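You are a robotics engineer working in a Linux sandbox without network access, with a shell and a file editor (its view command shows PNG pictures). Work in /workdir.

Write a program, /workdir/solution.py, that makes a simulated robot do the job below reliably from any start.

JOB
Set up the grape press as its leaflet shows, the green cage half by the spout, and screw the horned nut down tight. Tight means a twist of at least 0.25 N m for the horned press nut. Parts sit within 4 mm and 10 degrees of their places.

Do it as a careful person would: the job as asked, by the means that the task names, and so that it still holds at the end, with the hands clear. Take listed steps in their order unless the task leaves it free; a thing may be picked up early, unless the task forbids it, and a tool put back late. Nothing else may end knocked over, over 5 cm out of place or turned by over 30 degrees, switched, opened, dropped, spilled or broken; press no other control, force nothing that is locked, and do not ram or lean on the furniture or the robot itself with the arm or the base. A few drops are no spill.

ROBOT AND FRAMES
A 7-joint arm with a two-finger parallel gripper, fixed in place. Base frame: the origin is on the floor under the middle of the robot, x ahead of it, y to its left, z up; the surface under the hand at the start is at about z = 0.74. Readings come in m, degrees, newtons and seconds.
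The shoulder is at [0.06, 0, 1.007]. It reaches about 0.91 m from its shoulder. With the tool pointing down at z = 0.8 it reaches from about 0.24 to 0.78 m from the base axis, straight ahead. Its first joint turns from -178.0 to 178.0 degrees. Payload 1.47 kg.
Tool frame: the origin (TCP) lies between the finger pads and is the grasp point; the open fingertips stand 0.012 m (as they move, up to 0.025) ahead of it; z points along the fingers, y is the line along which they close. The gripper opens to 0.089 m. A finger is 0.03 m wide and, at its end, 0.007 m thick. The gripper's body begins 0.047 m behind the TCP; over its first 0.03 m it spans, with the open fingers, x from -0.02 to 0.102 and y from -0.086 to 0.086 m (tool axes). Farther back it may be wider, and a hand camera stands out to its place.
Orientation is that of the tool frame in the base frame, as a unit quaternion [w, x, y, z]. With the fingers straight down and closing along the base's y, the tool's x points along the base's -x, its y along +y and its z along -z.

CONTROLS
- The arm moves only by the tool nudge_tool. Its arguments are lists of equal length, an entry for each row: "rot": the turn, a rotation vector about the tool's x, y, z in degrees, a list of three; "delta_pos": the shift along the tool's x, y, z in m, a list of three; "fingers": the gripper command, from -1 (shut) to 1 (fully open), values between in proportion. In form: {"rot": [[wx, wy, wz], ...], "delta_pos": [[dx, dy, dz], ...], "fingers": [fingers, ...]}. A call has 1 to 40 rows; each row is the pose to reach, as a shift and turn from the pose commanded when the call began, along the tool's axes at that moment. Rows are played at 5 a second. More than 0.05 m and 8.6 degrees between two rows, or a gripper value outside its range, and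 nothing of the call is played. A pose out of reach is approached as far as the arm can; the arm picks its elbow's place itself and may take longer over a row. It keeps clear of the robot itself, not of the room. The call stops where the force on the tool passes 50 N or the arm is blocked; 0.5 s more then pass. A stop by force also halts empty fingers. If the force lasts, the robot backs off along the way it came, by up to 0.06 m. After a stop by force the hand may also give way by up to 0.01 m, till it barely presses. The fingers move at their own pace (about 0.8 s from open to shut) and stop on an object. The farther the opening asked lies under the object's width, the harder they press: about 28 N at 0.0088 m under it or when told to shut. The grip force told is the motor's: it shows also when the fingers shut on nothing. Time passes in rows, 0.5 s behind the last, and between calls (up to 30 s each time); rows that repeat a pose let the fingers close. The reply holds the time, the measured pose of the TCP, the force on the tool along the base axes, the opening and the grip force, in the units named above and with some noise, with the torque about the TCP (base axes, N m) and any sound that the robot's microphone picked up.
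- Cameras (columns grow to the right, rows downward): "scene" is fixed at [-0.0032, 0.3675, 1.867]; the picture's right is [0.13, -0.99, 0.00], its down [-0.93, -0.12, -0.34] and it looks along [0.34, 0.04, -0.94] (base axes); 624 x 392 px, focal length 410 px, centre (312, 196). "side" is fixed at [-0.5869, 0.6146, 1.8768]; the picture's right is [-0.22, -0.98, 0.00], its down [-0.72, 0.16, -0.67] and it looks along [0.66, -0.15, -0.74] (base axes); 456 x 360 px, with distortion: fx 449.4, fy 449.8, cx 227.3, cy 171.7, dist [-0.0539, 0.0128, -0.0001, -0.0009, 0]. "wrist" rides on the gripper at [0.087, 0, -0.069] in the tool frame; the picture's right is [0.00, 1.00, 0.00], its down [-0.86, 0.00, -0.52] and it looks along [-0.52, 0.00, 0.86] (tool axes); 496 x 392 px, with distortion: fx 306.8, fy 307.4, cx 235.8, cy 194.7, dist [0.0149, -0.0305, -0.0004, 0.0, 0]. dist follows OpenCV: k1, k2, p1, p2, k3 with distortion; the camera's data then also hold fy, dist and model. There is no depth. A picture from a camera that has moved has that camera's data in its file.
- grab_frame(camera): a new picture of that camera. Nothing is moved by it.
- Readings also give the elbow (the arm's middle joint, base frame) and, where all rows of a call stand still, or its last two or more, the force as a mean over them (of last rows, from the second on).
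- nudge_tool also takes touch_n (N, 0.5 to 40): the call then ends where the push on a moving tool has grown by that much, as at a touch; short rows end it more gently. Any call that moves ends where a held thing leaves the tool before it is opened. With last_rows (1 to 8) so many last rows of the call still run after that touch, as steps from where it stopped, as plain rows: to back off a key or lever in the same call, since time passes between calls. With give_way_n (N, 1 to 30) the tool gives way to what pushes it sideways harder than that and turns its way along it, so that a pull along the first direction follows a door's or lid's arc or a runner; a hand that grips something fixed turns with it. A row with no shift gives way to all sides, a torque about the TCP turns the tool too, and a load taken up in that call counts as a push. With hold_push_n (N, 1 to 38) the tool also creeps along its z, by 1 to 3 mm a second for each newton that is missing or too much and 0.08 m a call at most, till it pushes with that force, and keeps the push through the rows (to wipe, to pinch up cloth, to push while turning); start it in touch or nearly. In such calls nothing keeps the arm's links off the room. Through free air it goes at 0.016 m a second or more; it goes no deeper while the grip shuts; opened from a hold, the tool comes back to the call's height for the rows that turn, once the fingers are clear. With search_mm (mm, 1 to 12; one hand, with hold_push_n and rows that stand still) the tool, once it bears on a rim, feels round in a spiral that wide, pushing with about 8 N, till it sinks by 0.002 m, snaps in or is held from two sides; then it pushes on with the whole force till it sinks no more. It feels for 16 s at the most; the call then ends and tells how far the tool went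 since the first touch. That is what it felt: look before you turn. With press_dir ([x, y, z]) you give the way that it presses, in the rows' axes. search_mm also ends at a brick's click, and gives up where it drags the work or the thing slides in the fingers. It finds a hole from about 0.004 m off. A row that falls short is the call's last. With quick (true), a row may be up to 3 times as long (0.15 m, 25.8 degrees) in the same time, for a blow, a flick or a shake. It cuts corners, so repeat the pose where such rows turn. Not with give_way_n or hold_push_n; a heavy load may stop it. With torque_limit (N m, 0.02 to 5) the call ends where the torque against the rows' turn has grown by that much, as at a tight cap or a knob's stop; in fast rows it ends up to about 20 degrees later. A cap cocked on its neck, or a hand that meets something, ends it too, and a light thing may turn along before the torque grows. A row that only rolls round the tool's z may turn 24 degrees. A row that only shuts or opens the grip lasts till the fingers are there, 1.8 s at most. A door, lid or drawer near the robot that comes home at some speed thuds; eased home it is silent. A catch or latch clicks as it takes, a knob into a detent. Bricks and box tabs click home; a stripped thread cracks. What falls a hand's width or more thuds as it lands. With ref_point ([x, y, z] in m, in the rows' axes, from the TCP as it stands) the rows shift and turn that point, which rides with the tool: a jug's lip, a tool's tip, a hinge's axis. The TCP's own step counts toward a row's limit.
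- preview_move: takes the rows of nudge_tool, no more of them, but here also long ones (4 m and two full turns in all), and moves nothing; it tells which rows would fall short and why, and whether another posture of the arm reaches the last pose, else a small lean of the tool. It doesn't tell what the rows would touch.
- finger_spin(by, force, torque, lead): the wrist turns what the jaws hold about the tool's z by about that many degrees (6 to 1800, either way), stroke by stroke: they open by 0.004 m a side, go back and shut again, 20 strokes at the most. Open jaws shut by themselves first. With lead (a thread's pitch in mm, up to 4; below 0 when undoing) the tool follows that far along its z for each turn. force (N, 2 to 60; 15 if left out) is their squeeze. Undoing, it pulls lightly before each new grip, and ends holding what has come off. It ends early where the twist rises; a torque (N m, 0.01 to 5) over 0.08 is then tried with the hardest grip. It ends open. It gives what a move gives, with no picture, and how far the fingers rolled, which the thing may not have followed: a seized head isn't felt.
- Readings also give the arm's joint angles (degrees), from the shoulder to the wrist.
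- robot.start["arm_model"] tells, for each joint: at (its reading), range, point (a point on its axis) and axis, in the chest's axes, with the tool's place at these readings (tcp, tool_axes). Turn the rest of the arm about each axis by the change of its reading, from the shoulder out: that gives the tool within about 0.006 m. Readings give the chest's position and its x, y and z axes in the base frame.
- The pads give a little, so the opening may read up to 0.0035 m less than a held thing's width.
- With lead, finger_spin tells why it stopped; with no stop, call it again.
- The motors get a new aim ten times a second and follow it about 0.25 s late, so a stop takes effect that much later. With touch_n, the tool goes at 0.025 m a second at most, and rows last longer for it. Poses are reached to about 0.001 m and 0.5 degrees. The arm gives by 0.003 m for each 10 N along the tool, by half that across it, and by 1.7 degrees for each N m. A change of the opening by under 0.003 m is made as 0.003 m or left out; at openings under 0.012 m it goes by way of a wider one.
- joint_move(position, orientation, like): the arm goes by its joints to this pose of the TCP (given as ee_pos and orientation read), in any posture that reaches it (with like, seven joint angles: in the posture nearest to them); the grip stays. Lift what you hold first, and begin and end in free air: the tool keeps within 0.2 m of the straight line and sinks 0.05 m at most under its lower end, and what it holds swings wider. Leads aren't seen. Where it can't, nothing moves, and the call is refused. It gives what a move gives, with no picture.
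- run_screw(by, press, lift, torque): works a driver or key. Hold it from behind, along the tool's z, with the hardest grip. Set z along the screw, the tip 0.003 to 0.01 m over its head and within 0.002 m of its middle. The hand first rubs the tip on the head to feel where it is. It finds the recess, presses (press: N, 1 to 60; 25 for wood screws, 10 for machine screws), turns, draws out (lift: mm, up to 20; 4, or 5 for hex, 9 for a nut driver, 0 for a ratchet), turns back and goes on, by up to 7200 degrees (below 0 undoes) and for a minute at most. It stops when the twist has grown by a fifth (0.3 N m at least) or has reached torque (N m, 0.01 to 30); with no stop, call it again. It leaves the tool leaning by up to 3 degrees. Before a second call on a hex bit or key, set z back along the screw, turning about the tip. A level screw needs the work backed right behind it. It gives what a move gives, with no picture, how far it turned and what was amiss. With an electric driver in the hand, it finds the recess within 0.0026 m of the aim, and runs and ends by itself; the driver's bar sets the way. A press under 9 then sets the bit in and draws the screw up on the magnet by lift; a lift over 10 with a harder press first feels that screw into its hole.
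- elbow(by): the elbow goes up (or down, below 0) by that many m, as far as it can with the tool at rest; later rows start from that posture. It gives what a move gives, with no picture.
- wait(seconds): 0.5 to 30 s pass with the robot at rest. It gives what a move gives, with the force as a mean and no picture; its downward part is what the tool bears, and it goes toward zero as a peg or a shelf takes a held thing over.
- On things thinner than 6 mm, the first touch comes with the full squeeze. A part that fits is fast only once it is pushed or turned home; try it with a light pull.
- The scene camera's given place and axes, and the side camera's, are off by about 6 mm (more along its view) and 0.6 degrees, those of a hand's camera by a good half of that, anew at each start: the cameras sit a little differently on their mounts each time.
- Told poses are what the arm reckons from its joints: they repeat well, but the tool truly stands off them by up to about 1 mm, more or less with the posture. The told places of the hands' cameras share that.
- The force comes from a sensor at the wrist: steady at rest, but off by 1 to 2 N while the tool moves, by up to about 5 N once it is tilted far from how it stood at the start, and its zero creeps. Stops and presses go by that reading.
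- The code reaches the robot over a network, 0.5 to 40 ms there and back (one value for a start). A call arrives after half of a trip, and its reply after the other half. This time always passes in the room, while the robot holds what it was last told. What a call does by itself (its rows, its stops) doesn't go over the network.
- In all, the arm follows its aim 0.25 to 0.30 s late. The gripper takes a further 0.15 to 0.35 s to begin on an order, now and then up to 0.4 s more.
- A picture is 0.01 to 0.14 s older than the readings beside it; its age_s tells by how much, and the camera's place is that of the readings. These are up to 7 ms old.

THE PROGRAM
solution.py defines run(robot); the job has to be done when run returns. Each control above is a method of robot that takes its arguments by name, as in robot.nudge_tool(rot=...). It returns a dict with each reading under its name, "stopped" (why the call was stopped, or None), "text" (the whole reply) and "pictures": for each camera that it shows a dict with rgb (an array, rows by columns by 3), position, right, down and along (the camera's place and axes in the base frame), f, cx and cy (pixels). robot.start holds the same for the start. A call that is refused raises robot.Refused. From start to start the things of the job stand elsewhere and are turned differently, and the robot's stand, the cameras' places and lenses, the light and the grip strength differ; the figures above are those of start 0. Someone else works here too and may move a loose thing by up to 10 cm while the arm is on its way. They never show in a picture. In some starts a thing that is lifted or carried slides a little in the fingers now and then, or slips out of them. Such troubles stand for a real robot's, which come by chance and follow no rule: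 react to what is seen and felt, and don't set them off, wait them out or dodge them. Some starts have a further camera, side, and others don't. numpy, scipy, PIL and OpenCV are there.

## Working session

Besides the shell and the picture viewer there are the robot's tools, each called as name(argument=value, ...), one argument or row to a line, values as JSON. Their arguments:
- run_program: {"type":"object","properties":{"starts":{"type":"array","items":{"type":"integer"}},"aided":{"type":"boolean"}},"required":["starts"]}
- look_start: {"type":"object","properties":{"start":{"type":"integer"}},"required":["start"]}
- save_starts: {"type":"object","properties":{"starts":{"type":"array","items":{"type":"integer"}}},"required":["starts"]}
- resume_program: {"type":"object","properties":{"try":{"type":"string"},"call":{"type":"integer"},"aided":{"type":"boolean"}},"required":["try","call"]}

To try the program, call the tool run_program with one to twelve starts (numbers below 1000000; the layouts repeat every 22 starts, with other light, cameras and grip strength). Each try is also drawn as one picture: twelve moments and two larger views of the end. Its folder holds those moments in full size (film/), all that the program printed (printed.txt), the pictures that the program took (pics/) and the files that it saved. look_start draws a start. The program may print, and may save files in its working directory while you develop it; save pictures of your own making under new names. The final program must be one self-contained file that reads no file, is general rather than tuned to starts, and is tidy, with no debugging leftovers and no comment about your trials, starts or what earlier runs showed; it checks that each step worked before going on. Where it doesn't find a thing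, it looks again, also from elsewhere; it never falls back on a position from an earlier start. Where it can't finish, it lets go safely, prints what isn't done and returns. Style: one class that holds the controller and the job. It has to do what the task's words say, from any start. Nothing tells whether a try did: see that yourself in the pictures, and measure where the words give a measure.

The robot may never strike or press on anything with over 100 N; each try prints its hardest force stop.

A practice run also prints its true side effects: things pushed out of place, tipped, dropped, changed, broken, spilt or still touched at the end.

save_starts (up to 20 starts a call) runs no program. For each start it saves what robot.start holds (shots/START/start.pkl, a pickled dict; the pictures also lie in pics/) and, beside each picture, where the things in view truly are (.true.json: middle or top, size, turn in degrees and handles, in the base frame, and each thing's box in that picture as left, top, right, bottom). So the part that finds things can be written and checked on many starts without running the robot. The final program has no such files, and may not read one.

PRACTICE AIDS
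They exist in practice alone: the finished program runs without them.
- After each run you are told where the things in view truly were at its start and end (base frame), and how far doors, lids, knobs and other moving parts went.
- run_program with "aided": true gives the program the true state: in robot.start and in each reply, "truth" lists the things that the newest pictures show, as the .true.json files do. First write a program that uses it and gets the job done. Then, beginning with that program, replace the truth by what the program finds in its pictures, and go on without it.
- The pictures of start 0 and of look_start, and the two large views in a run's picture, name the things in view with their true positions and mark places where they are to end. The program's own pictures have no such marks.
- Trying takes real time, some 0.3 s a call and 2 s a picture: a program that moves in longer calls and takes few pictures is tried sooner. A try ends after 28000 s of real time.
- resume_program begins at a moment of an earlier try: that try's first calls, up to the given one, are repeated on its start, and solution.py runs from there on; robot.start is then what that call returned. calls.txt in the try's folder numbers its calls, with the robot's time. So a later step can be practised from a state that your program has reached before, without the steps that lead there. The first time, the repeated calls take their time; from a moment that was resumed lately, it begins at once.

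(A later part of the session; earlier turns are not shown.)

```bash
cd /workdir && sed -n 421,819p src/e_job.py
```

```text
                return Bag(thing=thing, way=way, pose=pose, opening=way.width + 2 * play,
                           approach=approach, cost=cost)
        return None

    def place_plan(self, task, way, seat, things):
        """How to bring a part that is held with this grip to the seat: its pose there and a cost."""
        options, over = [], max(25, SPINDLE_TOP + 22 - task.seat[2, 3] / MM)
        for pose in (seat @ frame(yaw=turn) for turn in turns(task.name)):
            angles = posture(self.arm, pose @ way.tool)
            if angles is not None and posture(self.arm, raised(pose, over) @ way.tool) is not None:
                options += [Bag(pose=fudge, cost=norm(untwist(inv(pose) @ fudge)) / 3 + abs(angles[6]) / 200)
                            for fudge in self.fudges(task.name, way, pose)]
        best = None
        for option in sorted(options, key=lambda option: option.cost):
            if best and option.cost + 1 >= best.cost:
                break
            clear = self.room(option.pose @ way.tool, way.width + 4, things)
            option.cost += 6 / max(clear, 0.1)
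            if clear >= 0.5 and (not best or option.cost < best.cost):
                best = option
        return best

    def fudges(self, name, way, pose):
        """Poses at or close by the seat: a block may have to leave room for the inner finger."""
        if name != "block":
            return [pose]
        outward = np.sign(apply(inv(pose), self.press.pose[:3, 3])[1]) * -1
        end = np.sign(way.pads[0, 3])
        return [pose @ frame(0, outward * out, 0, outward * end * yaw)
                for out, yaw in ((0, 0), (0.7, 2), (1.2, 3), (1.8, 4))]

    def racked(self, thing):
        return thing.name in RACKED and tilt(thing.pose) < 10 and thing.pose[2, 3] < self.table + 0.025

    def strays(self):
        """The loose parts that lie in the press or on other things, the highest first."""
        found = []
        for thing in self.loose():
            middle = apply(thing.pose, thing.shape.middle)
            points = apply(thing.pose, thing.shape.points)
            under = points[points[:, 2] < middle[2]] - (0, 0, 3 * MM)
            if not self.racked(thing) and gap(under, self.others(thing), 0, overhangs=True) < -1:
                found.append((middle[2], thing))
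        return [thing for _, thing in sorted(found, key=lambda item: -item[0])]

    def plan(self, task):
        """The next move toward this task. Parts that lie in the way are cleared first."""
        parts, strays = [thing for thing in self.loose() if thing.name == task.name], self.strays()
        if len(strays) > 1 or strays and strays[0].name != task.name:
            return self.to_rack(strays[0]) or self.detour(strays[:1])
        if not parts:
            raise RuntimeError(f"the {task.label} was not found")
        parts, things = strays or parts, self.others(strays[0]) if strays else self.things
        return self.direct(task, parts, things) or self.to_rack(parts[0]) or self.detour(parts, task, things)

    def to_rack(self, part):
        """A way to stand a fallen part in the slot of the rack that it came from, if there is one."""
        slot = self.slots.get(part.name)
        return slot and not self.racked(part) and self.direct(slot, [part], self.others(part))

    def direct(self, task, parts, things):
        """The cheapest way to take one of these parts straight to the seat, if there is one."""
        seat, best = self.press.pose @ task.seat, None
        for way in sorted(self.grips(task.name), key=lambda way: way.cost):
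            if best and way.cost + 2.3 >= best.cost:
                break
            place = self.place_plan(task, way, seat, things)
            for pick in filter(None, (self.pick_plan(part, way, self.others(part)) for part in parts if place)):
                cost = pick.cost + place.cost + norm(pick.pose[:3, 3] - seat[:3, 3]) * 4 * (len(parts) > 1)
                if not best or cost < best.cost:
                    best = Bag(pick=pick, task=task, seat=place.pose, cost=cost)
        return best

    def detour(self, parts, task=None, things=None):
        """A way to move one of these parts to a free spot on the table; with a task, to one
        from which it can go on to its seat."""
        name = parts[0].name
        ways = self.grips(name) + self.rough_grips(name)
        picks = [self.pick_plan(part, way, self.others(part)) for part in parts for way in ways]
        picks = sorted(filter(None, picks), key=lambda pick: pick.cost + 2 * pick.pose[2, 2])
        ways = sorted(self.grips(name), key=lambda way: way.cost)
        ends = [way for way in ways if task and self.place_plan(task, way, self.press.pose @ task.seat, things)]
        for angle in SET_DOWNS.get(name, (0, 25, 45, 65)):
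            options = ((pick, tipped(pick.way, angle)) for pick in picks)
            for pick, turn in islice((o for o in options if from_above(name, o[1], o[0].way)), 6):
                onward = [way for way in ends + ways if task and not 0 < angle < 80 and from_above(name, turn, way)]
                there = Bag(name=name, shape=pick.thing.shape, pose=pick.thing.pose)
                others = self.others(pick.thing)
                for there.pose in islice(self.free_spots(pick.thing, turn), 72):
                    plans = (self.pick_plan(there, way, others) for way in [pick.way] + onward[:3])
                    good = (plan and plan.approach is None for plan in plans)
                    if next(good) and (not onward or any(good)):
                        return Bag(pick=pick, task=step(name, name), seat=there.pose)
        raise RuntimeError(f"no way was found to take the {name}")

    def free_spots(self, thing, turn):
        """Poses on the table with room round the part when it is turned like this; those that
        are near and in easy reach come first."""
        points, middle = apply(turn, thing.shape.points), apply(turn, thing.shape.middle)
        rest = frame(*-middle[:2] / MM, -points[:, 2].min() / MM) @ turn
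        spots = [self.press.pose @ frame(x, y) for x in range(-120, 241, 30) for y in range(-420, 421, 30)]
        others = self.others(thing)
        room = [gap(spot[None, :3, 3], others, 90) for spot in spots]
        costs = [abs(norm((spot[:3, 3] - self.arm.points[0])[:2]) - 0.5) - 3 * clear * MM
                 + 0.7 * norm((spot - thing.pose)[:2, 3]) for spot, clear in zip(spots, room)]
        for k in np.argsort(costs):
            for yaw in range(0, 360, 30) if room[k] > 30 else ():
                pose = spots[k] @ frame(yaw=yaw) @ rest
                points = apply(pose, thing.shape.points)
                inside = (points[:, :2] @ self.area[:, :2].T + self.area[:, 2]).max() < 0
                if inside and gap(points, others) > 15:
                    yield pose

    # ------------------------------------------------------------ handling

    def hover(self, pose, things):
        """The lowest of a few heights over the pose at which the open hand has room."""
        for height in (95, 130, 170):
            if gap(self.hand_points(raised(pose, height), OPEN), things) > 12:
                break
        return raised(pose, height)

    def grasp(self, plan):
        """Looks at the part from close by and takes it."""
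        thing, way = plan.thing, plan.way
        approach = (0, 0, 0) if plan.approach is None else plan.approach
        self.focus = apply(thing.pose, thing.shape.middle)
        self.travel(self.hover(shifted(plan.pose, approach * np.array([1, 1, 0])), self.things))
        self.set_fingers(OPEN)
        fit = self.refit(thing, [self.snap()])
        if fit.mean < 0.3 and fit.count.sum() > 15:
            raise RuntimeError(f"the {thing.name} is not where it was")
        thing.pose = fit.pose
        pose = (level(thing.pose, way.pads) if tilt(thing.pose) < 4 else thing.pose) @ way.tool
        pose[2, 3] += max(0, self.table + 0.5 * MM - self.hand_points(pose, way.width)[:, 2].min())
        self.set_fingers(plan.opening)
        self.go(raised(shifted(pose, approach), 30), touch_n=6)
        if plan.approach is not None:
            self.go(self.trimmed(shifted(pose, approach)), 2.5, touch_n=5)
        self.go(self.trimmed(pose), 2.5, touch_n=5)
        self.set_fingers(0)
        if not -4 < self.width - way.width < 3:
            raise RuntimeError(f"the fingers closed to {self.width:.0f} mm on the {thing.name}")
        view, pads = self.snap(), self.tool @ inv(way.tool) @ way.pads
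        slip = untwist(inv(pads) @ thing.pose @ way.pads) * [1, 0, 1, 0, 1, 0]
        fit = fit_part(thing.name, pads @ twist(slip) @ inv(way.pads), [view], self.others(thing),
                       [1.5, 1.5, 0.2, 0.3, 0.3, 1.0])
        if fit.mean < 0.25 and fit.count.sum() > 15:
            raise RuntimeError(f"the {thing.name} does not lie in the fingers as it should")
        thing.in_hand, thing.way, thing.origin = inv(view.tool) @ fit.pose, way, fit.pose
        if self.racked(thing):
            x, y, z = apply(inv(self.press.pose), fit.pose[:3, 3]) / MM
            yaw = heading((inv(self.press.pose) @ fit.pose)[:, 0])
            self.slots[thing.name] = step("slot", thing.name, x, y, z, yaw, entry=30 - z)
        self.held = thing
        self.forget(thing)

    def lift(self):
        """Lifts the held part, sliding it out first if it lies under the basin's rim."""
        self.go(raised(self.aim, 3), 1.5)
        points = self.load_points(self.tool)
        if points[:, 2].min() < self.table + 0.01 and gap(points, [self.press]) < 2:
            for way in (polar(r, a)[0] for r in range(4, 80, 4) for a in range(0, 360, 20)):
                there = points + way * MM
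                if gap(there, [self.press], 4) > 3 and gap(there, self.things, 1) > 0:
                    self.go(shifted(self.aim, way), 3, touch_n=6)
                    break
        self.go(raised(self.aim, 35 if self.held.name in RACKED else 12), 6)

    def inspect(self):
        """Finds the held part and the press in one picture; gives the press's pose as seen."""
        thing, view = self.held, self.snap()
        back, pads = inv(view.pose), thing.way.pads
        covers = [(other.shape, back @ other.pose) for other in self.things]
        fits = []
        for slid in np.arange(0, 21, 2.5):
            held = raised(view.tool @ thing.in_hand @ pads, -slid)
            fit = fit_edges([(view, thing.shape, covers)], lambda x: [back @ held @ twist(x) @ inv(pads)],
                            [0.5, 0.3, 1.5, 0.5, 1.5, 0.5], (6, 4, 3, 2, 2))
            fits.append((fit.mean - 0.05 * bool(slid), held @ twist(fit.x) @ inv(pads)))
        support, thing.pose = max(fits, key=lambda fit: fit[0])
        if support < 0.2 and fit.count.sum() > 15:
            raise RuntimeError(f"the {thing.name} does not show in the fingers as it should")
        thing.in_hand = inv(view.tool) @ thing.pose
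        return fit_part("press", self.press.pose, [view], self.others(self.press) + [thing],
                        [0.7, 0.7, 0.4, 0, 0, 0], (3, 2, 2)).pose

    def put(self, task, seat):
        """Brings the held part over its seat, lines it up by sight and sets it in. Where it
        catches on the way, it is lifted and tried again a little to the side."""
        thing = self.held
        local = inv(self.press.pose) @ seat
        lobby = shifted(seat, self.press.pose[:3, :3] @ task.lobby)
        self.carry(lobby @ inv(thing.in_hand))
        if (self.tool @ thing.in_hand - lobby)[2, 3] > 20 * MM:
            self.inspect()
            self.follow([lobby @ inv(thing.in_hand)], touch_n=6)
        for aside in [(0, 0, 0), (0, 0, 0), *polar(1.2, (0, 180, 90, 270))]:
            seat = self.inspect() @ local
            goal = shifted(seat, aside) @ inv(thing.in_hand)
            if not (self.move(self.trimmed(raised(goal, task.lobby[2])), 3, touch_n=6)
                    or self.move(self.trimmed(raised(goal, task.entry + 4)), 2, touch_n=6)):
                goal = self.trimmed(goal)
                if task.entry and not self.move(raised(goal, task.entry - 6), 0.7, touch_n=5):
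                    self.move(raised(goal, 5), 3, touch_n=8)
                self.move(raised(goal, -3), 0.6, touch_n=3)
                self.inspect()
                if thing.pose[2, 3] - seat[2, 3] < 2.5 * MM:
                    return
            self.go(raised(self.aim, max(5, task.lobby[2] + (goal - self.aim)[2, 3] / MM)), 4)
        raise RuntimeError(f"the {thing.name} did not go down to its seat")

    def release(self):
        """Opens the fingers as far as there is room and draws them off the part."""
        thing, self.held = self.held, None
        thing.pose = self.tool @ thing.in_hand
        play = max((min(self.room(self.tool, thing.way.width + 2 * play, self.things), play), play)
                   for play in (2, 3.5, 6))[1]
        self.set_fingers(thing.way.width + 2 * play)
        self.things.append(thing)
        start = self.aim
        self.go(raised(start, 25), 5)
        self.go(self.hover(start, self.things))
        self.set_fingers(OPEN)
        return thing

    def fit_in(self, task):
        """Takes a part to its seat, or to a spot on the way, and sees that it stays there."""
        plan = self.plan(task)
        plan.pick.way.cost += 0.7    # if this try fails, another grip is preferred
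        self.grasp(plan.pick)
        self.lift()
        self.put(plan.task, plan.seat)
        thing = self.release()
        if tilt(plan.seat) < 1:
            thing.pose = level(thing.pose, thing.way.pads)
            thing.pose[2, 3] = plan.seat[2, 3]
        fit = self.refit(thing, [self.snap()])
        if fit.mean < 0.33:
            raise RuntimeError(f"the {thing.name} did not stay as it was put")
        thing.pose = standard(thing.name, fit.pose) if tilt(fit.pose) > 8 else self.settled(thing.name, fit.pose)
        if plan.task is task:
            if not sits(thing.name, thing.pose, self.press.pose @ task.seat):
                raise RuntimeError(f"the {task.label} does not sit well")
            thing.task = task
        plan.pick.way.cost -= 0.7

    # ------------------------------------------------------------ the nut

    def turn(self, axis, by, rate, **options):
        """Turns the tool clockwise about an upright axis, rate degrees a row, and tells why it
        was stopped, if it was."""
        n = int(abs(by) / rate) + 1
        for first in range(0, n, 40):
            turns_by = (frame(yaw=-by / n * (k + 1)) for k in range(min(40, n - first)))
            stopped = self.play([axis @ turn @ inv(axis) @ self.aim for turn in turns_by], **options)
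            if stopped:
                return stopped
        return None

    def take_nut(self, nut, pose):
        """Looks at the nut, finds it on the spindle and takes it by its hub; pose is the grip
        as expected. Gives the axis to turn the commanded pose about."""
        view, way = self.snap(), self.grips("nut")[0]
        axis = fit_part("press", self.press.pose, [view], self.others(self.press),
                        [0.7, 0.7, 0.4, 0, 0, 0], (3, 2, 2)).pose
        expected = level(pose @ inv(way.tool), np.eye(4))
        expected[:2, 3] = axis[:2, 3]
        fits = [fit_part("nut", expected @ frame(yaw=yaw), [view], self.others(nut), [0.5, 0.5, 1, 0, 0, 3])
                for yaw in (0, -12, 12, 24, 36, 48)]
        fit = max(fits, key=lambda fit: fit.mean)
        if fit.mean < 0.35:
            raise RuntimeError("the nut does not show on the spindle")
        nut.pose = fit.pose
        pose = nut.pose @ way.tool
        self.go(raised(pose, 35))
        self.go(self.trimmed(pose), 4, touch_n=5)
        pivot = self.trimmed(axis)
        self.set_fingers(0)
        if abs(self.width - way.width) > 4:
            raise RuntimeError("the fingers missed the nut's hub")
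        return pivot

    def tighten(self, axis, zero):
        """Turns on in small steps, in which the fingers come to bear on the horns, and tells
        whether the nut has withstood the twist asked. zero is the twist read in free air."""
        twists = [0.0]
        while self.reading["joint angles"][6] < 165 and len(twists) < 120:
            self.turn(axis, 0.7 if twists[-1] > 0.7 * TIGHT else 1.5, 1)
            self.call("wait", seconds=0.5)
            twists.append(self.reading["moment"][2] - zero)
            if min(twists[-2:]) > TIGHT:
                self.turn(axis, -2, 1)
                return True
        return False

    def screw_down(self):
        """Turns the nut down half a turn at a time, and tightens it once it meets its seat."""
        nut = next(thing for thing in self.things if thing.name == "nut")
        way, stiff = self.grips("nut")[0], False
        pose = min((nut.pose @ frame(yaw=yaw) @ way.tool for yaw in turns("nut")),
                   key=lambda pose: abs(self.wrist_angle(pose) + 60))
        self.travel(raised(pose, 45))
        self.set_fingers(way.width + 14)
        for _ in range(22):
            zero = self.reading["moment"][2]
            axis = self.take_nut(nut, pose)
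            in_hand = inv(self.tool) @ nut.pose
            slack = (nut.pose[2, 3] - self.table) / MM - NUT_SEAT
            if stiff and slack < 2.5:
                self.tight = self.tighten(axis, zero)
            else:
                stiff = self.turn(axis, 160 - self.reading["joint angles"][6], 2.5 if slack < 1.5 else 7,
                                  hold_push_n=4, torque_limit=0.35)
            nut.pose = level(self.tool @ in_hand, np.eye(4))
            self.set_fingers(way.width + 14)
            self.aim = self.tool
            self.go(raised(self.aim, 45), 12)
            if self.tight:
                return
            back = 180 * (self.reading["joint angles"][6] > 35)
            self.turn(axis, -back, 7.5)
            pose = nut.pose @ frame(yaw=back) @ way.tool
        raise RuntimeError("the nut did not get tight")

    def wrist_angle(self, pose):
        angles = posture(self.arm, pose)
        return np.inf if angles is None else angles[6]

    # ------------------------------------------------------------ the job

    def let_go(self):
        """Empties the hand and lifts it clear. A held part is put back where it was taken or,
        failing that, set down on what is under it."""
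        try:
            self.call("wait", seconds=1)
            if self.held:
                thing = self.held
                self.follow(self.ascent(self.aim)[:1], stride=6)
                self.put(step(thing.name, thing.name, entry=30 * (thing.name in RACKED)), thing.origin)
        except RuntimeError:
            if self.held:
                self.move(raised(self.aim, -(self.aim[2, 3] - self.table) / MM), 3, touch_n=4)
        if self.held:
            self.release()
        if self.fingers < OPEN:
            self.set_fingers(max(self.fingers, self.width + 8))
        self.move(raised(self.aim, 30), 5)
        self.follow(self.ascent(self.aim))
        self.set_fingers(OPEN)

    def recover(self):
        """After a mishap, frees the hand and finds out how things lie where it happened."""
        self.let_go()
        views = self.look_round(np.r_[self.focus[:2], self.table + 0.04])
        self.review(views)
        self.search(views, self.focus)
        self.check_seated(views)
        if self.missing():
            self.survey(views)

    def to_do(self):
        return [task for task in STEPS if not any(thing.task is task for thing in self.things)]

    def work(self):
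        """Does the steps in their order, and takes each up again after a mishap."""
        mishaps, upset = 0, False
        for _ in range(60):
            try:
                if upset:
                    self.recover()
                upset = False
                if self.to_do():
                    self.fit_in(self.to_do()[0])
                else:
                    return self.screw_down()
            except RuntimeError as error:
                mishaps, upset = mishaps + 1, True
                if mishaps > MISHAPS:
                    raise
                print(f"Looking again: {error}.")

    def run(self):
        try:
            self.survey(self.calibrate(*self.find_press()))
            self.focus = self.press.pose[:3, 3]
            self.work()
        except RuntimeError as error:
            print(f"Stopping: {error}.")
        try:
            self.let_go()
        except RuntimeError as error:
            print(f"The hand may not be clear: {error}.")
        undone = [task.label for task in self.to_do()] + ["tightening the nut"] * (not self.tight)
        print("Not done: " + ", ".join(undone) + "." if undone else "The press is set up and tight.")


def run(robot):
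    PressJob(robot).run()
```

```bash
cd /workdir && cat src/b_vision.py src/c_find.py
```

```text
# ---------------------------------------------------------------- pictures

def make_view(picture, tcp=None, opening=None):
    """Prepares a picture; for the wrist camera, the TCP's place and the opening come with it."""
    rgb = cv2.GaussianBlur(picture["rgb"].astype(np.float32), (0, 0), 0.7)
    mix = np.array([[0.3, 0.5, 0.2], [0.8, -0.8, 0], [0.35, 0.35, -0.7]], np.float32)
    pose, tool = np.eye(4), None
    axes = np.c_[picture["right"], picture["down"], picture["along"]]
    pose[:3, :3] = Rotation.from_matrix(axes).as_matrix()
    pose[:3, 3] = picture["position"]
    if tcp is not None:
        tool = pose @ inv(CAMERA)
        tool[:3, 3] = tcp
    return Bag(rgb=rgb, tone=rgb @ mix.T, pose=pose, tool=tool, opening=opening,
               focal=np.array([picture["f"], picture.get("fy", picture["f"])]),
               centre=np.array([picture["cx"], picture["cy"]]),
               dist=picture.get("dist", np.zeros(5)))


def project(view, points):
    """Pixels of points that are given in the camera's frame."""
    x, y = np.clip(points[:, :2] / np.maximum(points[:, 2:], 0.01), -3, 3).T
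    k1, k2, p1, p2, k3 = view.dist
    s = np.minimum(x * x + y * y, 1.5)
    gain = 1 + s * (k1 + s * (k2 + s * k3))
    return np.c_[x * gain + 2 * p1 * x * y + p2 * (s + 2 * x * x),
                 y * gain + 2 * p2 * x * y + p1 * (s + 2 * y * y)] * view.focal + view.centre


def sample(image, pixels):
    pixels = pixels.astype(np.float32)
    return cv2.remap(image, pixels[..., 0], pixels[..., 1], cv2.INTER_LINEAR,
                     borderMode=cv2.BORDER_REPLICATE)


def outline(edges, pose):
    """Points and directions of a model's edges as a camera sees them; pose is in its frame."""
    points, along = apply(pose, edges[:, :3]), edges[:, 3:6] @ pose[:3, :3].T
    return points + edges[:, 6:] * unit(np.cross(along, points)), along


def hidden(points, model, pose, skin=0.4 * MM):
    """Which points lie behind the model; points and pose are in the camera's frame."""
    back = inv(pose)
    eye, points = back[:3, 3], apply(back, points)
    rays, out = unit(points - eye), np.zeros(len(points), bool)
    for body in model.bodies:
        to_body = body.middle - eye
        i = np.flatnonzero(~out & (to_body @ to_body - (rays @ to_body) ** 2 < body.radius ** 2))
        if len(i):
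            near = points[i] @ body.planes[:, :3].T + body.planes[:, 3] + skin
            far = body.planes[:, :3] @ eye + body.planes[:, 3] + skin
            t = near / (near - far + 1e-12)
            enter = np.where(near > 0, np.where(far > 0, 2.0, t), 0.0).max(1)
            leave = np.where((near <= 0) & (far > 0), t, 1.0).min(1)
            out[i] = enter < leave
    return out


def in_sight(view, points, covers=()):
    """Which points (camera frame) show in the picture, past the fingers and (model, pose) covers."""
    pixels, size = project(view, points), np.array(view.rgb.shape[1::-1])
    ok = (points[:, 2] > 0.03) & (pixels > 4).all(1) & (pixels < size - 5).all(1)
    if view.tool is not None:
        fingers = hand_shape(round(view.opening)).fingers
        ok[ok] = ~hidden(points[ok], fingers, inv(view.pose) @ view.tool, -1.2 * MM)
    for model, pose in covers:
        ok[ok] = ~hidden(points[ok], model, pose)
    return ok


def visible_edges(view, model, pose, covers):
    points, along = outline(model.edges, pose)
    broadside = norm(np.cross(along, unit(points)), axis=1) > 0.15
    return model.edges[broadside & in_sight(view, points, [(model, pose), *covers])]


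def search_edges(view, edges, pose, reach):
    """Looks across each model edge, up to reach pixels, for the nearest clear edge of the picture."""
    points, along = outline(edges, pose)
    pixels = project(view, points)
    along = unit(project(view, points + along * 1e-4) - pixels)
    normal = along[:, ::-1] * [1, -1]
    steps = np.arange(-reach - 1.0, reach + 1.1, 0.5)
    across = pixels[:, None] + steps[None, :, None] * normal[:, None]
    tone = sum(sample(view.tone, across + k * along[:, None]) for k in (-1.2, 0, 1.2)) / 3
    slope = norm(tone[:, 2:] - tone[:, :-2], axis=2)
    left, mid, right, steps = slope[:, :-2], slope[:, 1:-1], slope[:, 2:], steps[2:-2]
    clarity = np.where((mid >= left) & (mid > right), mid ** 2 / (mid ** 2 + 25), 0)
    best = (clarity * mid ** 0.25 * np.exp(-1.5 * (steps / reach) ** 2)).argmax(1)
    pick = np.arange(len(pixels)), best
    peak = np.clip((right - left)[pick] / ((2 * mid - left - right)[pick] + 1e-6), -1, 1)
    return pixels, normal, steps[best] + 0.25 * peak, clarity[pick]


def fit_edges(sights, poses, spread, reaches=(6, 4, 3, 2, 2)):
    """Finds the parameters x for which the models' edges lie on the edges of the pictures.

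    sights lists (view, model, covers), poses(x) gives each model's pose in its camera, and
    spread tells how far from zero each parameter is expected. The result holds x and, for each
    sight, the number of edge samples in view and the share of them that the picture supports.
    """
    spread = np.maximum(np.asarray(spread, float), 1e-6)
    x = np.zeros(len(spread))
    support = np.zeros(len(sights))
    for reach in reaches:
        now = poses(x)
        edges = [visible_edges(view, model, pose, covers)
                 for (view, model, covers), pose in zip(sights, now)]
        count = np.array([len(e) for e in edges])
        used = np.flatnonzero(count)
        if count.sum() < 8:
            return Bag(x=x, count=count, support=support * 0, mean=0.0)
        found = [search_edges(sights[i][0], edges[i], now[i], reach) for i in used]
        pixels, normal, offset, clarity = (np.concatenate(a) for a in zip(*found))

        def across(moved):
            parts = [project(sights[i][0], outline(edges[i], moved[i])[0]) for i in used]
            return ((np.vstack(parts) - pixels) * normal).sum(1)

        slopes = np.array([across(poses(x + d / 100)) * 100 if d.max() > 1e-5 else offset * 0
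                           for d in np.diag(spread)]).T
        step = np.zeros(len(x))
        for scale in reach * np.array([1.0, 0.5, 0.3, 0.2, 0.2]):
            weight = clarity / (1 + ((offset - slopes @ step) / scale) ** 2) ** 2
            step = np.linalg.solve((slopes.T * weight) @ slopes + np.eye(len(x)),
                                   slopes.T @ (weight * offset) - x / spread)
        x = x + step * spread
    agree = clarity * (abs(offset - slopes @ step) < 0.9)
    support[used] = [a.mean() for a in np.split(agree, np.cumsum(count[used])[:-1])]
    return Bag(x=x, count=count, support=support, mean=float(agree.mean()))


# ---------------------------------------------------------------- finding parts

def kind(count, colour, face, period, proof, foot=0):
    """count: how many there are; face: the height of the face that shows from above;
    period: the turn after which it looks the same (0 if round); proof: the least sum of
    likeness and edge support that counts as found; foot: its height over the table."""
    return Bag(count=count, colour=colour, face=face, period=period, proof=proof, foot=foot)


KINDS = dict(press=kind(1, "red", 46, 360, 1.9), green=kind(1, "wood", 82, 360, 1.3),
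             black=kind(1, "wood", 82, 360, 1.3), board=kind(2, "wood", 14, 360, 1.75),
             block=kind(6, "wood", 24, 180, 2.05), rack=kind(1, "wood", 30, 180, 2.0),
             plate=kind(1, "red", 13, 180, 1.7), nut=kind(1, "dark", 22, 180, 1.5),
             strainer=kind(1, "shiny", 39, 180, 1.8, foot=16), pin=kind(2, "shiny", 77, 0, 1.8),
             ring=kind(1, "shiny", 9, 0, 1.9), sleeve=kind(1, "hollow", 60, 0, 1.7))
RACKED = ("pin", "strainer")
CELL = 2 * MM


def colour_map(view, name):
    """How well each pixel has the named colour (0 to 1), judged against the table's own."""
    r, g, b = np.log(view.rgb + 8).transpose(2, 0, 1)
    layers = np.array([r - b, r - 2 * g + b, (r + g + b) / 3])
    upper = layers[:, :len(r) * 5 // 8].reshape(3, -1)
    table = np.median(upper[:, upper[0] <= np.percentile(upper[0], 35)], axis=1)
    warm, red, light = layers - table[:, None, None]

    def ramp(values, low, high):
        return np.clip((values - low) / (high - low), 0, 1)

    return dict(red=lambda: ramp(red, 0.2, 0.35),
                wood=lambda: ramp(warm, 0.3, 0.5) * ramp(red, 0.42, 0.27),
                green=lambda: ramp(red, -0.15, -0.3) * ramp(light, 0.2, 0),
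                shiny=lambda: np.maximum(ramp(red, -0.2, -0.33), ramp(light, 0.25, 0.42)),
                dark=lambda: ramp(light, -0.15, -0.4) * ramp(warm, 0.6, 0.4),
                white=lambda: ramp(light, 0.3, 0.4) * ramp(warm, 0.6, 0.5),
                hollow=lambda: ramp(light, -0.5, -1.0))[name]().astype(np.float32)


def mosaic(views, colour, height):
    """Lays the views flat on a level plane. The layers are the colour and the edges' direction."""
    feet = [view.pose[:3, 3] + view.pose[:3, 2] * (height - view.pose[2, 3]) / view.pose[2, 2]
            for view in views]
    extent = [min(0.9, 0.85 * norm(foot - view.pose[:3, 3])) for foot, view in zip(feet, views)]
    low = np.min([foot[:2] - e for foot, e in zip(feet, extent)], axis=0)
    high = np.max([foot[:2] + e for foot, e in zip(feet, extent)], axis=0)
    total = np.zeros((*((high - low) / CELL + 2).astype(int), 4), np.float32)
    for view, foot, e in zip(views, feet, extent):
        (i, j), n = ((foot[:2] - e - low) / CELL).astype(int), int(2 * e / CELL)
        grid = np.stack(np.mgrid[i:i + n, j:j + n], axis=2).reshape(-1, 2) * CELL + low
        points = apply(inv(view.pose), np.c_[grid, np.full(len(grid), height)])
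        pixels = project(view, points).reshape(n, n, 2)
        steepness = (view.pose[2, 3] - height) / norm(points, axis=1)
        weight = (in_sight(view, points) * steepness ** 6).reshape(n, n, 1)
        dx, dy = np.gradient(sample(view.tone, pixels), axis=(0, 1))
        energy = (dx * dx + dy * dy).sum(2) + 30
        layers = [sample(colour_map(view, colour), pixels), (dx * dx - dy * dy).sum(2) / energy,
                  2 * (dx * dy).sum(2) / energy, np.ones((n, n))]
        total[i:i + n, j:j + n] += np.dstack(layers) * weight
    return total[..., :3] / (total[..., 3:] + 0.002), low


@lru_cache(maxsize=None)
def template(name, yaw):
    """What the mosaic looks like round a part that stands at this yaw."""
    model, face, turn = SHAPES[name], KINDS[name].face * MM, frame(yaw=yaw)
    half = int(norm(model.points[:, :2], axis=1).max() / CELL) + 6
    inside = np.zeros((2 * half + 1, 2 * half + 1), np.uint8)
    for body in model.bodies:
        if -0.012 < body.points[:, 2].max() - face < 0.018:
            rim = apply(turn, body.points)[:, 1::-1] / CELL + half
            cv2.fillConvexPoly(inside, cv2.convexHull((rim * 16).astype(np.int32)), 1, shift=4)
    core = cv2.erode(inside, np.ones((2, 2) if name == "nut" else (3, 3), np.uint8))
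    around = cv2.dilate(inside, np.ones((9, 9), np.uint8)) - cv2.dilate(inside, np.ones((3, 3), np.uint8))
    layers = np.zeros((*inside.shape, 3), np.float32)
    layers[..., 0] = core / core.sum() - 0.7 * around / around.sum()
    above = frame(z=-5000) @ turn
    points, along = outline(model.edges, above)
    keep = (abs(points[:, 2] + 5 - face) < 0.0095) & (abs(along[:, 2]) < 0.5)
    keep[keep] = ~hidden(points[keep], model, above)
    angle = 2 * np.arctan2(along[keep, 1], along[keep, 0])
    i, j = (points[keep, :2] / CELL + half).round().astype(int).T
    np.add.at(layers[..., 1:], (i, j), -np.c_[np.cos(angle), np.sin(angle)] / keep.sum())
    return layers


def candidates(name, views, table, most):
    """The places where the views look most like this part, as (score, pose), the best first."""
    part = KINDS[name]
    layers, low = mosaic(views, part.colour, table + (part.foot + part.face) * MM)
    yaws = np.arange(0, part.period, 5) if part.period else [0]
    half = len(template(name, 0)) // 2
    layers = np.pad(layers, ((half, half), (half, half), (0, 0)))
    best, turned = -np.inf, 0
    for yaw in yaws:
        score = cv2.matchTemplate(layers, template(name, yaw), cv2.TM_CCORR)
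        best, turned = np.maximum(best, score), np.where(score > best, yaw, turned)
    found = []
    for _ in range(most):
        i, j = np.unravel_index(best.argmax(), best.shape)
        x, y = (low + np.array([i, j]) * CELL) / MM
        found.append((float(best[i, j]), frame(x, y, table / MM + part.foot, turned[i, j])))
        best[max(0, i - 8):i + 9, max(0, j - 8):j + 9] = -1
    return found


def fit_part(name, pose, views, others, spread, reaches=(5, 4, 3, 2, 2)):
    """Refines a part's pose in the views; others are the things that may hide it. The spread
    is that of the shifts and turns along the base axes."""
    backs, origin = [inv(view.pose) for view in views], frame(*pose[:3, 3] / MM)
    turned = inv(origin) @ pose
    sights = [(view, SHAPES[name], [(o.shape, back @ o.pose) for o in others])
              for view, back in zip(views, backs)]
    fit = fit_edges(sights, lambda x: np.array(backs) @ (origin @ twist(x) @ turned), spread, reaches)
    fit.pose = origin @ twist(fit.x) @ turned
    return fit


def greenness(pose, views):
    """How green the places are where the green cage half has its lugs."""
    lugs = np.vstack([polar(6, range(0, 360, 45), 65, (0, y)) for y in (96, -96)]) * MM
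    values = [[0.0]]
    for view in views:
        points = apply(inv(view.pose) @ pose, lugs)
        colours = sample(colour_map(view, "green"), project(view, points)[None])[0]
        values.append(colours[in_sight(view, points)])
    return np.concatenate(values).mean()


def leaflet_shape(views, press):
    """A body round the white sheet that leans away behind the press, in the press's frame."""
    layers, low = mosaic(views, "white", press[2, 3])
    white = cv2.morphologyEx((layers[..., 0] > 0.6).astype(np.uint8), cv2.MORPH_OPEN, np.ones((5, 5)))
    cells = np.argwhere(white) * CELL + low
    foot = apply(inv(press), np.c_[cells, np.full(len(cells), press[2, 3])]) / MM
    foot = foot[foot[:, 0] < -125]
    if len(foot) < 200:
        return None
    foot = foot[ConvexHull(foot[:, :2]).vertices]
    return shape(solid(np.r_[foot, foot + (-120, 0, 270)]))


# ---------------------------------------------------------------- finding parts that have fallen

RESTS = dict(strainer=(85,), sleeve=(0, 90), board=(0, 150), block=(0, 90), black=(0, 90, -90, 180),
             green=(0, 90, -90, 180), pin=(86,), plate=(0, 180), ring=(0, 90), nut=(0, 180))
TIPS = [np.eye(4)] + [twist(np.r_[0, 0, 0, axis]) for angle in (10, 20, 32, 45)
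                      for axis in polar(angle, range(0, 360, 30))]


def strange_edges(view, things, blur):
    """The directions, as doubled angles, of the picture's edges that no known thing explains."""
    dy, dx = np.gradient(view.tone, axis=(0, 1))
    field = np.dstack([(dx * dx - dy * dy).sum(2), 2 * (dx * dy).sum(2)])
    field /= (dx * dx + dy * dy).sum(2)[..., None] + 12
    covers = [(thing.shape, inv(view.pose) @ thing.pose) for thing in things]
    for model, pose in covers:
        for pixel in project(view, outline(visible_edges(view, model, pose, covers), pose)[0]):
            cv2.circle(field, pixel.round().astype(int).tolist(), 2, 0, -1)
    return cv2.GaussianBlur(np.pad(field[1:-1, 1:-1], ((1, 1), (1, 1), (0, 0))), (0, 0), blur)


@lru_cache(maxsize=None)
def aspect(name, eye):
    """Points (from the middle) and directions of the edges that show from this side of a part."""
    model = SHAPES[name]
    pose = frame(*-(model.middle + 0.33 * unit(np.array(eye))) / MM)
    points, along = outline(model.edges, pose)
    keep = np.flatnonzero(~hidden(points, model, pose) & (norm(np.cross(along, unit(points)), axis=1) > 0.3))
    keep = keep[::len(keep) // 70 + 1]
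    return points[keep] - pose[:3, 3] - model.middle, along[keep]


def agreement(name, turn, middles, views, fields):
    """How well the strange edges match a part with this orientation and its middle at these places."""
    total, centre = 0.0, middles.mean(0)
    for view, field in zip(views, fields):
        back = inv(view.pose)
        eye = (unit((view.pose[:3, 3] - centre) @ turn) * 5).round()
        points, along = (a @ (back[:3, :3] @ turn).T for a in aspect(name, tuple(eye)))
        near = points + apply(back, centre)
        angle = 2 * np.arctan2(*(project(view, near + along * MM) - project(view, near)).T[::-1])
        pixels = project(view, (apply(back, middles)[:, None] + points).reshape(-1, 3))
        found = cv2.remap(field, pixels.reshape(len(middles), -1, 2).astype(np.float32), None, cv2.INTER_LINEAR)
        total = total - (found[..., 0] @ np.cos(angle) + found[..., 1] @ np.sin(angle)) / (len(angle) + 15)
    return total / len(views)


def resting_poses(name, views, things, centre, reach=25):
    """Lets the part come to rest in many ways on the table and the things round the centre, and
    gives the poses that match the pictures best."""
    model, cell = SHAPES[name], 3 * MM
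    rim = int(norm(model.points - model.middle, axis=1).max() / cell) + 2
    span = np.arange(-2 * reach - rim, 2 * reach + rim + 1) * cell
    grid = np.stack(np.meshgrid(span, span, indexing="ij"), axis=2) + centre[:2]
    ground = relief(things, centre, 0)(grid)
    windows = np.lib.stride_tricks.sliding_window_view(ground, (4 * reach + 1,) * 2)[..., ::2, ::2]
    places, floor = grid[rim:-rim:2, rim:-rim:2].reshape(-1, 2), windows[rim - 1:rim + 2, rim - 1:rim + 2]
    floors = (np.full(len(places), centre[2]), floor.min((0, 1)).ravel())
    fields = [strange_edges(view, things, 2.5) for view in views]
    body, found = thinned(model.points, 5 * MM) - model.middle, []
    for pitch in RESTS[name]:
        for yaw in range(0, 360 if pitch else KINDS[name].period or 1, 12):
            turns_by = [(tip @ frame(yaw=yaw, pitch=pitch))[:3, :3] for tip in TIPS]
            heights = []
            for turn in turns_by:
                points = body @ turn.T
                i, j = (points[:, :2] / cell).round().astype(int).T + rim
                heights.append((windows[i, j] - points[:, 2, None, None].astype(np.float32)).max(0).ravel())
            heights[0] -= 2 * MM
            tips, lowest = np.argmin(heights, 0), np.min(heights, 0)
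            depth = -(body @ turns_by[0][2]).min()
            lowest[tips == 0] += 2 * MM
            trials = [(turns_by[k], np.c_[places, lowest][tips == k]) for k in np.unique(tips)]
            trials += [(turns_by[0], np.c_[places, z + depth][lowest > z + depth + 4 * MM]) for z in floors]
            for turn, middles in (trial for trial in trials if len(trial[1])):
                scores = agreement(name, turn, middles, views, fields)
                found += [(scores[k], turn, middles[k]) for k in np.argsort(-scores)[:4]]
    poses = []
    for score, turn, middle in sorted(found, key=lambda item: -item[0])[:400]:
        pose = np.eye(4)
        pose[:3, :3], pose[:3, 3] = turn, middle - turn @ model.middle
        if all(abs(apply(pose, body[::7]) - apply(other, body[::7])).max() > 12 * MM for other in poses):
            poses.append(pose)
    return poses[:20]


def standard(name, pose):
    """Of the poses in which a part looks the same, the one most upright; if it is round and
    does not stand, with its y level."""
    middle = frame(*SHAPES[name].middle / MM)
    rolls = dict(block=(0, 90, 180, 270), ring=(0, 180), sleeve=(0, 180)).get(name, (0,))
    pose = min((pose @ middle @ frame(roll=roll) @ inv(middle) for roll in rolls), key=tilt)
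    if name == "strainer" and pose[2, 0] > 0:
        return pose @ frame(yaw=180)
    return pose if KINDS[name].period else pose @ frame(yaw=heading(-pose[2]))


def hunt(name, views, things, centre, guesses):
    """The best fit of a part that may lie anyhow near the centre; its proof tells how sure it is."""
    model, fits = SHAPES[name], []
    fields = [strange_edges(view, things, 0.8) for view in views]
    core = np.vstack([(body.points + body.middle) / 2 for body in model.bodies])
    for pose in [*guesses, *resting_poses(name, views, things, centre)]:
        for spread, reaches in (([5, 5, 3, 5, 5, 8], (7, 5, 3)), ([2] * 3 + [4] * 3, (3, 2, 2))):
            fit = fit_part(name, pose, views, things, spread, reaches)
            pose = fit.pose = standard(name, fit.pose)
        in_view = fit.count.sum() / (0.45 * len(model.edges) * len(views))
        fit.proof = agreement(name, pose[:3, :3], apply(pose, [model.middle]), views, fields)[0]
        fit.proof += (fit.mean - 0.25) * min(1, in_view) ** 0.5
        buried = np.mean([gap(point[None], things, 0, overhangs=True) < -1 for point in apply(pose, core[::5])])
        fit.proof -= max(0, buried - 0.2)
        fits.append(fit)
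    return sorted(fits, key=lambda fit: -fit.proof)
```

```bash
cd /workdir && cat src/z_dev.py build.py t4.py sm.py lg.sh
```

```text
# ======== development wrapper (not part of the final program) ========
import pickle, time, os, traceback, warnings
warnings.simplefilter('ignore')
np.set_printoptions(suppress=True, linewidth=200, precision=2)
_log = open('log.txt', 'w')
def log(*a): __import__('builtins').print(*a, file=_log, flush=True)
_fit_edges = fit_edges
ERRORS = []; FITS = []; VERBOSE = False
def fit_edges(sights, poses, spread, reaches=(6, 4, 3, 2, 2)):
    f = _fit_edges(sights, poses, spread, reaches)
    FITS.append((sights, poses(f.x), f))
    return f
def _name(model):
    return next((k for k, v in SHAPES.items() if v is model), '?')
def _draw(view, items, f=2):
    im = (255 * (view.raw[..., ::-1] / 255.) ** 0.75).astype(np.uint8)
    im = cv2.resize(im, None, fx=f, fy=f, interpolation=cv2.INTER_CUBIC)
    for s, T, o in items:
        e = visible_edges(view, s, T, o)
        if not len(e): continue
        uv, n, off, w = search_edges(view, e, T, 2)
        for p, a, b in zip(uv, off, w):
            cv2.circle(im, tuple(int(round(c * 16)) for c in (p + .5) * f - .5), 14, (0, 255, 0) if abs(a) < 0.9 and b > 0.4 else (255, 0, 255), -1, cv2.LINE_AA, 4)
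    return im
_make_view = make_view
def make_view(picture, tcp=None, opening=None):
    v = _make_view(picture, tcp, opening); v.raw = picture['rgb']; v.picture = dict(picture); return v

class Dev(PressJob):
    moments = []; n_calls = 0; n_pic = 0; last_view = None
    def rel(self, T):
        P = self.press.pose if self.press else np.eye(4)
        U = inv(P) @ T
        return '[%.1f %.1f %.1f|%.1f %.1f %.1f]' % (*(U[:3,3]/MM), *Rotation.from_matrix(U[:3,:3]).as_euler('ZYX',degrees=True))
    def call(self, control, **a):
        w0 = self.width
        self.n_calls += 1
        s = super().call(control, **a)
        self.n_calls -= s == 'refused'
        r = self.reading
        if control == 'wait': self.moments = self.moments[-20:] + [r['moment'][2]]
        opt = {k: v for k, v in a.items() if k not in ('rot', 'delta_pos', 'fingers', 'position', 'orientation', 'like', 'seconds')}
        if (control != 'wait' and (self.fingers < OPEN or control != 'joint_move') and (VERBOSE or norm(r['contact_force']) > 3.5 or abs(self.width - w0) > 1 and self.fingers == 0)) or s:
            log(f"  {self.n_calls} {control[:5]}{len(a.get('rot',[]))} t{r['time_s']} {self.rel(self.tool)} F{r['contact_force']} w{self.width:.1f}", *[f'{k}={v}' for k, v in opt.items()], ('STOP ' + s[:60]) if s else '')
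        return s
    def flush(self):
        v = self.last_view
        if v is not None:
            items = [(m, T, c, f.mean) for sights, poses, f in FITS[-30:] for (w, m, c), T in zip(sights, poses) if w is v]
            items = [a[:3] for a in items if not any(b[0] is a[0] and b[3] > a[3] and norm(b[1][:3,3] - a[1][:3,3]) < .012 for b in items)]
            cv2.imwrite(f'p{self.n_pic:03d}.jpg', _draw(v, items), [1, 88])
        FITS.clear()
    def snap(self):
        self.flush()
        v = super().snap(); self.n_calls += 1; self.n_pic += 1; self.last_view = v
        state = dict(v.picture, tcp=self.reading['ee_pos'], q=self.reading['orientation'], width=self.reading['gripper_width'], mount=self.mount,
                     things=[(t.name, t.pose) for t in self.things], held=self.held and (self.held.name, self.held.in_hand, self.held.way.pads))
        pickle.dump(state, open(f'p{self.n_pic:03d}.pkl', 'wb'))
        log(f'  pic {self.n_pic}')
        return v
    def mark(self, name, a):
        k = len(STEPS) if name == 'screw_down' else next((k for k, t in enumerate(STEPS) if a and t is a[0]), 'r')
        if k != 'r' and k >= LAST: raise KeyboardInterrupt
        log(f'=== step {k} after call {self.n_calls}')
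        for tag in ([k] if not os.path.exists(f'state{k}.pk') else []) + [f'c{self.n_calls}']:
            pickle.dump(dict(self.state(), upset=k == 'r'), open(f'state{tag}.pk', 'wb'))
    def state(self):
        return dict(fingers=self.fingers, mount=self.mount, table=self.table, press=self.press, things=self.things, held=self.held, aim=self.aim, area=self.area, tight=self.tight, slots=self.slots, focus=self.focus, n_calls=self.n_calls, n_pic=self.n_pic)

def _wrap(name, quiet=False):
    inner = getattr(PressJob, name)
    def outer(self, *a, **k):
        t = time.process_time(); n = len(FITS)
        if name in ('fit_in', 'screw_down', 'recover'): self.mark(name, a)
        if not quiet: log(f'> {name}', *[getattr(x, 'label', getattr(x, 'name', '')) for x in a])
        try:
            r = inner(self, *a, **k)
        except RuntimeError as e:
            log(f'! {name}: {e}')
            if name == 'fit_in':
                ERRORS.append(str(e))
                if 'dropped' not in str(e) and (ERRORS[-3:] == [str(e)] * 3 or ERRORS[-2:] == [str(e)] * 2 and ('no way' in str(e) or 'not found' in str(e))): print('giving up:', e); raise KeyboardInterrupt
            raise
        REPORT.get(name, lambda *x: None)(self, a, r)
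        if time.process_time() - t > 3 and name not in ('fit_in',): log(f'  ({name} took {time.process_time()-t:.1f}s cpu)')
        return r
    setattr(Dev, name, outer)
def _fits(n): return ' | '.join(f'{_name(s[0][1])} {f.mean:.2f} n{f.count.sum()} {f.x[:6]}' for s, p, f in FITS[-n:])
def _things(self):
    for t in self.things: log('   ', t.name, self.rel(t.pose), t.task.label if t.task else '')
REPORT = dict(
    calibrate=lambda s, a, r: log('  press', s.press.pose[:3, 3] / MM, heading(s.press.pose[:, 0]).round(2), 'mount', untwist(inv(CAMERA) @ s.mount), FITS[-1][2].support),
    survey=lambda s, a, r: (_things(s), log('  missing', s.missing())),
    plan=lambda s, a, r: log('  plan', r and f'{r.pick.thing.name} {s.rel(r.pick.thing.pose)} lean {180-tilt(r.pick.pose):.0f} app {r.pick.approach} pads {untwist(r.pick.way.pads)[:3]} {Rotation.from_matrix(r.pick.way.pads[:3,:3]).as_euler("ZYX",degrees=True)[:2]} tcp {untwist(r.pick.way.tool)[2]:.1f} open {r.pick.opening} cost {getattr(r,"cost",-1):.1f} seat {s.rel(r.seat)}'),
    inspect=lambda s, a, r: log('  fits', '[', max(f.mean for _,_,f in FITS[-10:-1]).__round__(2), ']', _fits(1), 'inhand', untwist(inv(inv(s.held.way.tool)@s.held.way.pads)@s.held.in_hand@s.held.way.pads).round(1), '-> held', s.rel(s.held.pose)),
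    grasp=lambda s, a, r: log('  grasp', _fits(1)),
    check_seated=lambda s, a, r: log('  to do', len(s.to_do())),
    recover=lambda s, a, r: log('# recovered, missing', s.missing()),
    take_nut=lambda s, a, r: log('  nut', s.rel(next(t for t in s.things if t.name == 'nut').pose), np.array([f.mean for _,_,f in FITS[-7:]])),
    tighten=lambda s, a, r: log('  tighten', r, a[1], s.moments[-14:]),
    turn=lambda s, a, r: a[1] > 2 and log('  turn', round(a[1]), a[2], s.rel(s.tool), s.reading['contact_force'], s.reading['moment'], s.reading['joint angles'][6], r and r[:30]),
    carry=lambda s, a, r: None,
    refit=lambda s, a, r: (len(a[1]) == 1 or getattr(a[0], 'task', None) and r.mean < 0.55) and log('  refit', _fits(1), '->', s.rel(r.pose)),
)
for _n in ('calibrate', 'survey', 'plan', 'grasp', 'lift', 'put', 'release', 'fit_in', 'recover', 'screw_down', 'let_go'): _wrap(_n)
for _n in ('inspect', 'refit', 'carry', 'take_nut', 'turn', 'tighten', 'check_seated'): _wrap(_n, True)
def _glide(self, goals, *a, **k):
    if len(goals) > 1:
        P = np.array([(inv(self.press.pose) @ g @ self.held.in_hand)[:3, 3] / MM for g in goals]) if self.held else np.zeros((1, 3))
        log('  way', len(goals), ' '.join('%d,%d,%d' % tuple(p) for p in P[np.linspace(0, len(P) - 1, 8).astype(int)]))
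    return PressJob.glide(self, goals, *a, **k)
Dev.glide = _glide

_hunt = hunt
def hunt(name, views, things, centre, guesses):
    F = _hunt(name, views, things, centre, guesses); m = SHAPES[name].middle
    second = next((f for f in F if norm(apply(f.pose, m) - apply(F[0].pose, m)) > .012), F[-1])
    log(f'# hunt {name} {F[0].proof:.2f} ({F[0].mean:.2f}; next {second.proof:.2f}) at', JOB.rel(F[0].pose), 'pics', JOB.n_pic, 'centre', (apply(inv(JOB.press.pose), centre) / MM)[:2].round())
    FITS.append(([(v, SHAPES[name], []) for v in views], [inv(v.pose) @ F[0].pose for v in views], F[0]))
    return F
CHAOS = {}
_print = print
def print(*a):
    if not str(a[0]).startswith('Looking'): _print(*a)
def _play(self, poses, **o):
    k = next(k for k, t in enumerate(STEPS) if t is self.to_do()[0]) if self.held and self.to_do() else None
    if getattr(self, 'carrying', 0) and k in CHAOS:
        n = max(1, int(len(poses) * CHAOS.pop(k)))
        keep = self.fingers
        rows = np.array([untwist(inv(self.aim) @ p) for p in poses[:n + 3]])
        f = [-1.0] * n + [float(2 * min(OPEN, self.width + 8) / OPEN - 1)] * 3
        name = self.held.name; self.focus = apply(poses[n - 1] @ self.held.in_hand, self.held.shape.middle)
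        log('# DROP', name, JOB.rel(poses[n - 1] @ self.held.in_hand)); self.held = None
        self.call('nudge_tool', rot=rows[:, 3:].tolist(), delta_pos=(rows[:, :3] * MM).tolist(), fingers=f[:len(rows)])
        self.aim = self.tool; self.fingers = min(OPEN, self.width)
        raise RuntimeError(f'dropped {name}')
    return PressJob.play(self, poses, **o)
Dev.play = _play
_carry = Dev.carry
def carry(self, goal):
    self.carrying = 1
    try: return _carry(self, goal)
    finally: self.carrying = 0
Dev.carry = carry

def restore(job, blob):
    job.focus = None
    vars(job).update(pickle.loads(blob))
    for t in job.things + [job.held] * bool(job.held):
        if t.name in SHAPES: t.shape = SHAPES[t.name]
        if hasattr(t, 'loose'):
            t.task = None if t.loose or t.name not in RESTS else min((k for k in STEPS if k.name == t.name), key=lambda k: norm((job.press.pose @ k.seat - t.pose)[:3, 3]) + norm(apply(job.press.pose @ k.seat, t.shape.middle) - apply(t.pose, t.shape.middle)))
            del t.loose
        elif t.task: t.task = min((k for k in STEPS if k.name == t.name), key=lambda k: norm(k.seat - t.task.seat))

def run(robot):
    global JOB
    JOB = job = Dev(robot)
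    try:
        if RESUME:
            restore(job, RESUME)
            if job.focus is None: job.focus = job.aim[:3, 3]
            if getattr(job, 'upset', False): job.recover()
            job.work(); job.let_go()
            print('to do', len(job.to_do()), 'tight', job.tight)
        else:
            job.run()
    except KeyboardInterrupt:
        pass
    except RuntimeError as e:
        print('failed:', e)
    finally:
        log('=== step end'); _things(job)
        job.flush()
"""build.py final | dev [last] | resume RUN first [last]"""
import sys,pickle
src=''.join(open(f'/workdir/src/{n}.py').read() for n in ('a_geometry','b_vision','c_find','d_plan','e_job'))
mode=sys.argv[1]
if mode!='final':
    a=sys.argv[2:]; blob=None; first=0
    if mode=='resume':
        blob=open(f'/workdir/runs/{a[0]}/state{a[1]}.pk','rb').read(); a=a[2:]
        print('resume at call',pickle.loads(blob)['n_calls'])
    src+=open('/workdir/src/z_dev.py').read()+f'\nRESUME={blob!r}\nFIRST={first}\nLAST={int(a[0]) if a else 99}\n'
    import os
    if os.environ.get('CHAOS'): src+='CHAOS='+os.environ['CHAOS']+'\nMISHAPS=len(CHAOS)+5\n'
open('/workdir/solution.py','w').write(src)
import pickle,sys,os,time
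os.chdir('/tmp')
src=''.join(open(f'/workdir/src/{n}.py').read() for n in ('a_geometry','b_vision','c_find','d_plan','e_job','z_dev'))
exec(src); LAST=99
def log(*a): print(*a)
class R: pass
def job(run,k):
    global JOB
    r=R(); r.start=pickle.load(open(f'/workdir/shots/{int(run.split("start")[1])%22}/start.pkl','rb'))
    JOB=j=Dev(r); restore(j,open(f'/workdir/runs/{run}/state{k}.pk','rb').read())
    return j
def pics(run,a,b):
    V=[]
    for k in range(a,b+1):
        d=pickle.load(open(f'/workdir/runs/{run}/p{k:03d}.pkl','rb')); v=make_view(d,d['tcp'],d['width']/MM); v.pose=v.tool@d['mount']; V.append(v)
    return V
"""sm.py RUNNUMBER: compact summary"""
import sys,glob,re
for d in sorted(glob.glob(f'/workdir/runs/{sys.argv[1]}_start*'),key=lambda d:int(d.split('start')[-1])):
    L=open(d+'/log.txt').read().split('\n'); step='-'; out=[]; last=0; err=''; pic=0
    for l in L:
        if l.startswith('=== step') and l.split()[2] not in('r','end'): step=l.split()[2]; last=0; at=l.split()[-1]
        if l.startswith('> grasp'): last=0
        if l.startswith('  pic'): pic=l.split()[1]
        m=re.search(r'inhand \[(.*?)\]',l)
        if m:
            v=[float(x) for x in m.group(1).split()]
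            n=sum(x*x for x in v[:3])**.5
            if abs(n-last)>2.6 or max(map(abs,v[3:]))>4 and not last: out.append(f's{step} slide {n:.0f}/{max(map(abs,v[3:])):.0f}')
            last=n
        if l.startswith('! ') and l.split(': ',1)[1]!=err:
            err=l.split(': ',1)[1]
            if 'dropped' not in err: out.append(f'\n  s{step}@{at} p{pic} {l[:90]}')
        if l.startswith('> fit_in'): err=''
        if l.startswith('# ') and 'missing []' not in l: out.append(f'\n  s{step}@{at} '*('DROP' in l)+re.sub(r'(\d)\.\d\b',r'\1',l[2:130]))
        if l.startswith('  missing') and '[]' not in l: out.append(l)
        if l.startswith('  plan') and 'cost -1' in l: out.append(f's{step} staged')
    print(d.split('/')[-1],'last step',step,'|','; '.join(out))
#!/bin/bash
# lg.sh RUN [from-step] [to-step]
awk -v a="=== step ${2:-0} " -v b="=== step ${3:-999} " 'index($0,a)==1{p=1} index($0,b)==1{p=0} p' /workdir/runs/$1/log.txt | grep -v "  pic\|^> \(plan\|lift\|grasp\|release\|put\)" | cut -c1-${W:-190}
```

```bash
cd /workdir && python3 build.py dev && nproc && free -g | head -2
```

```text
2
               total        used        free      shared  buff/cache   available
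Mem:               3           0           3           0           0           3
```

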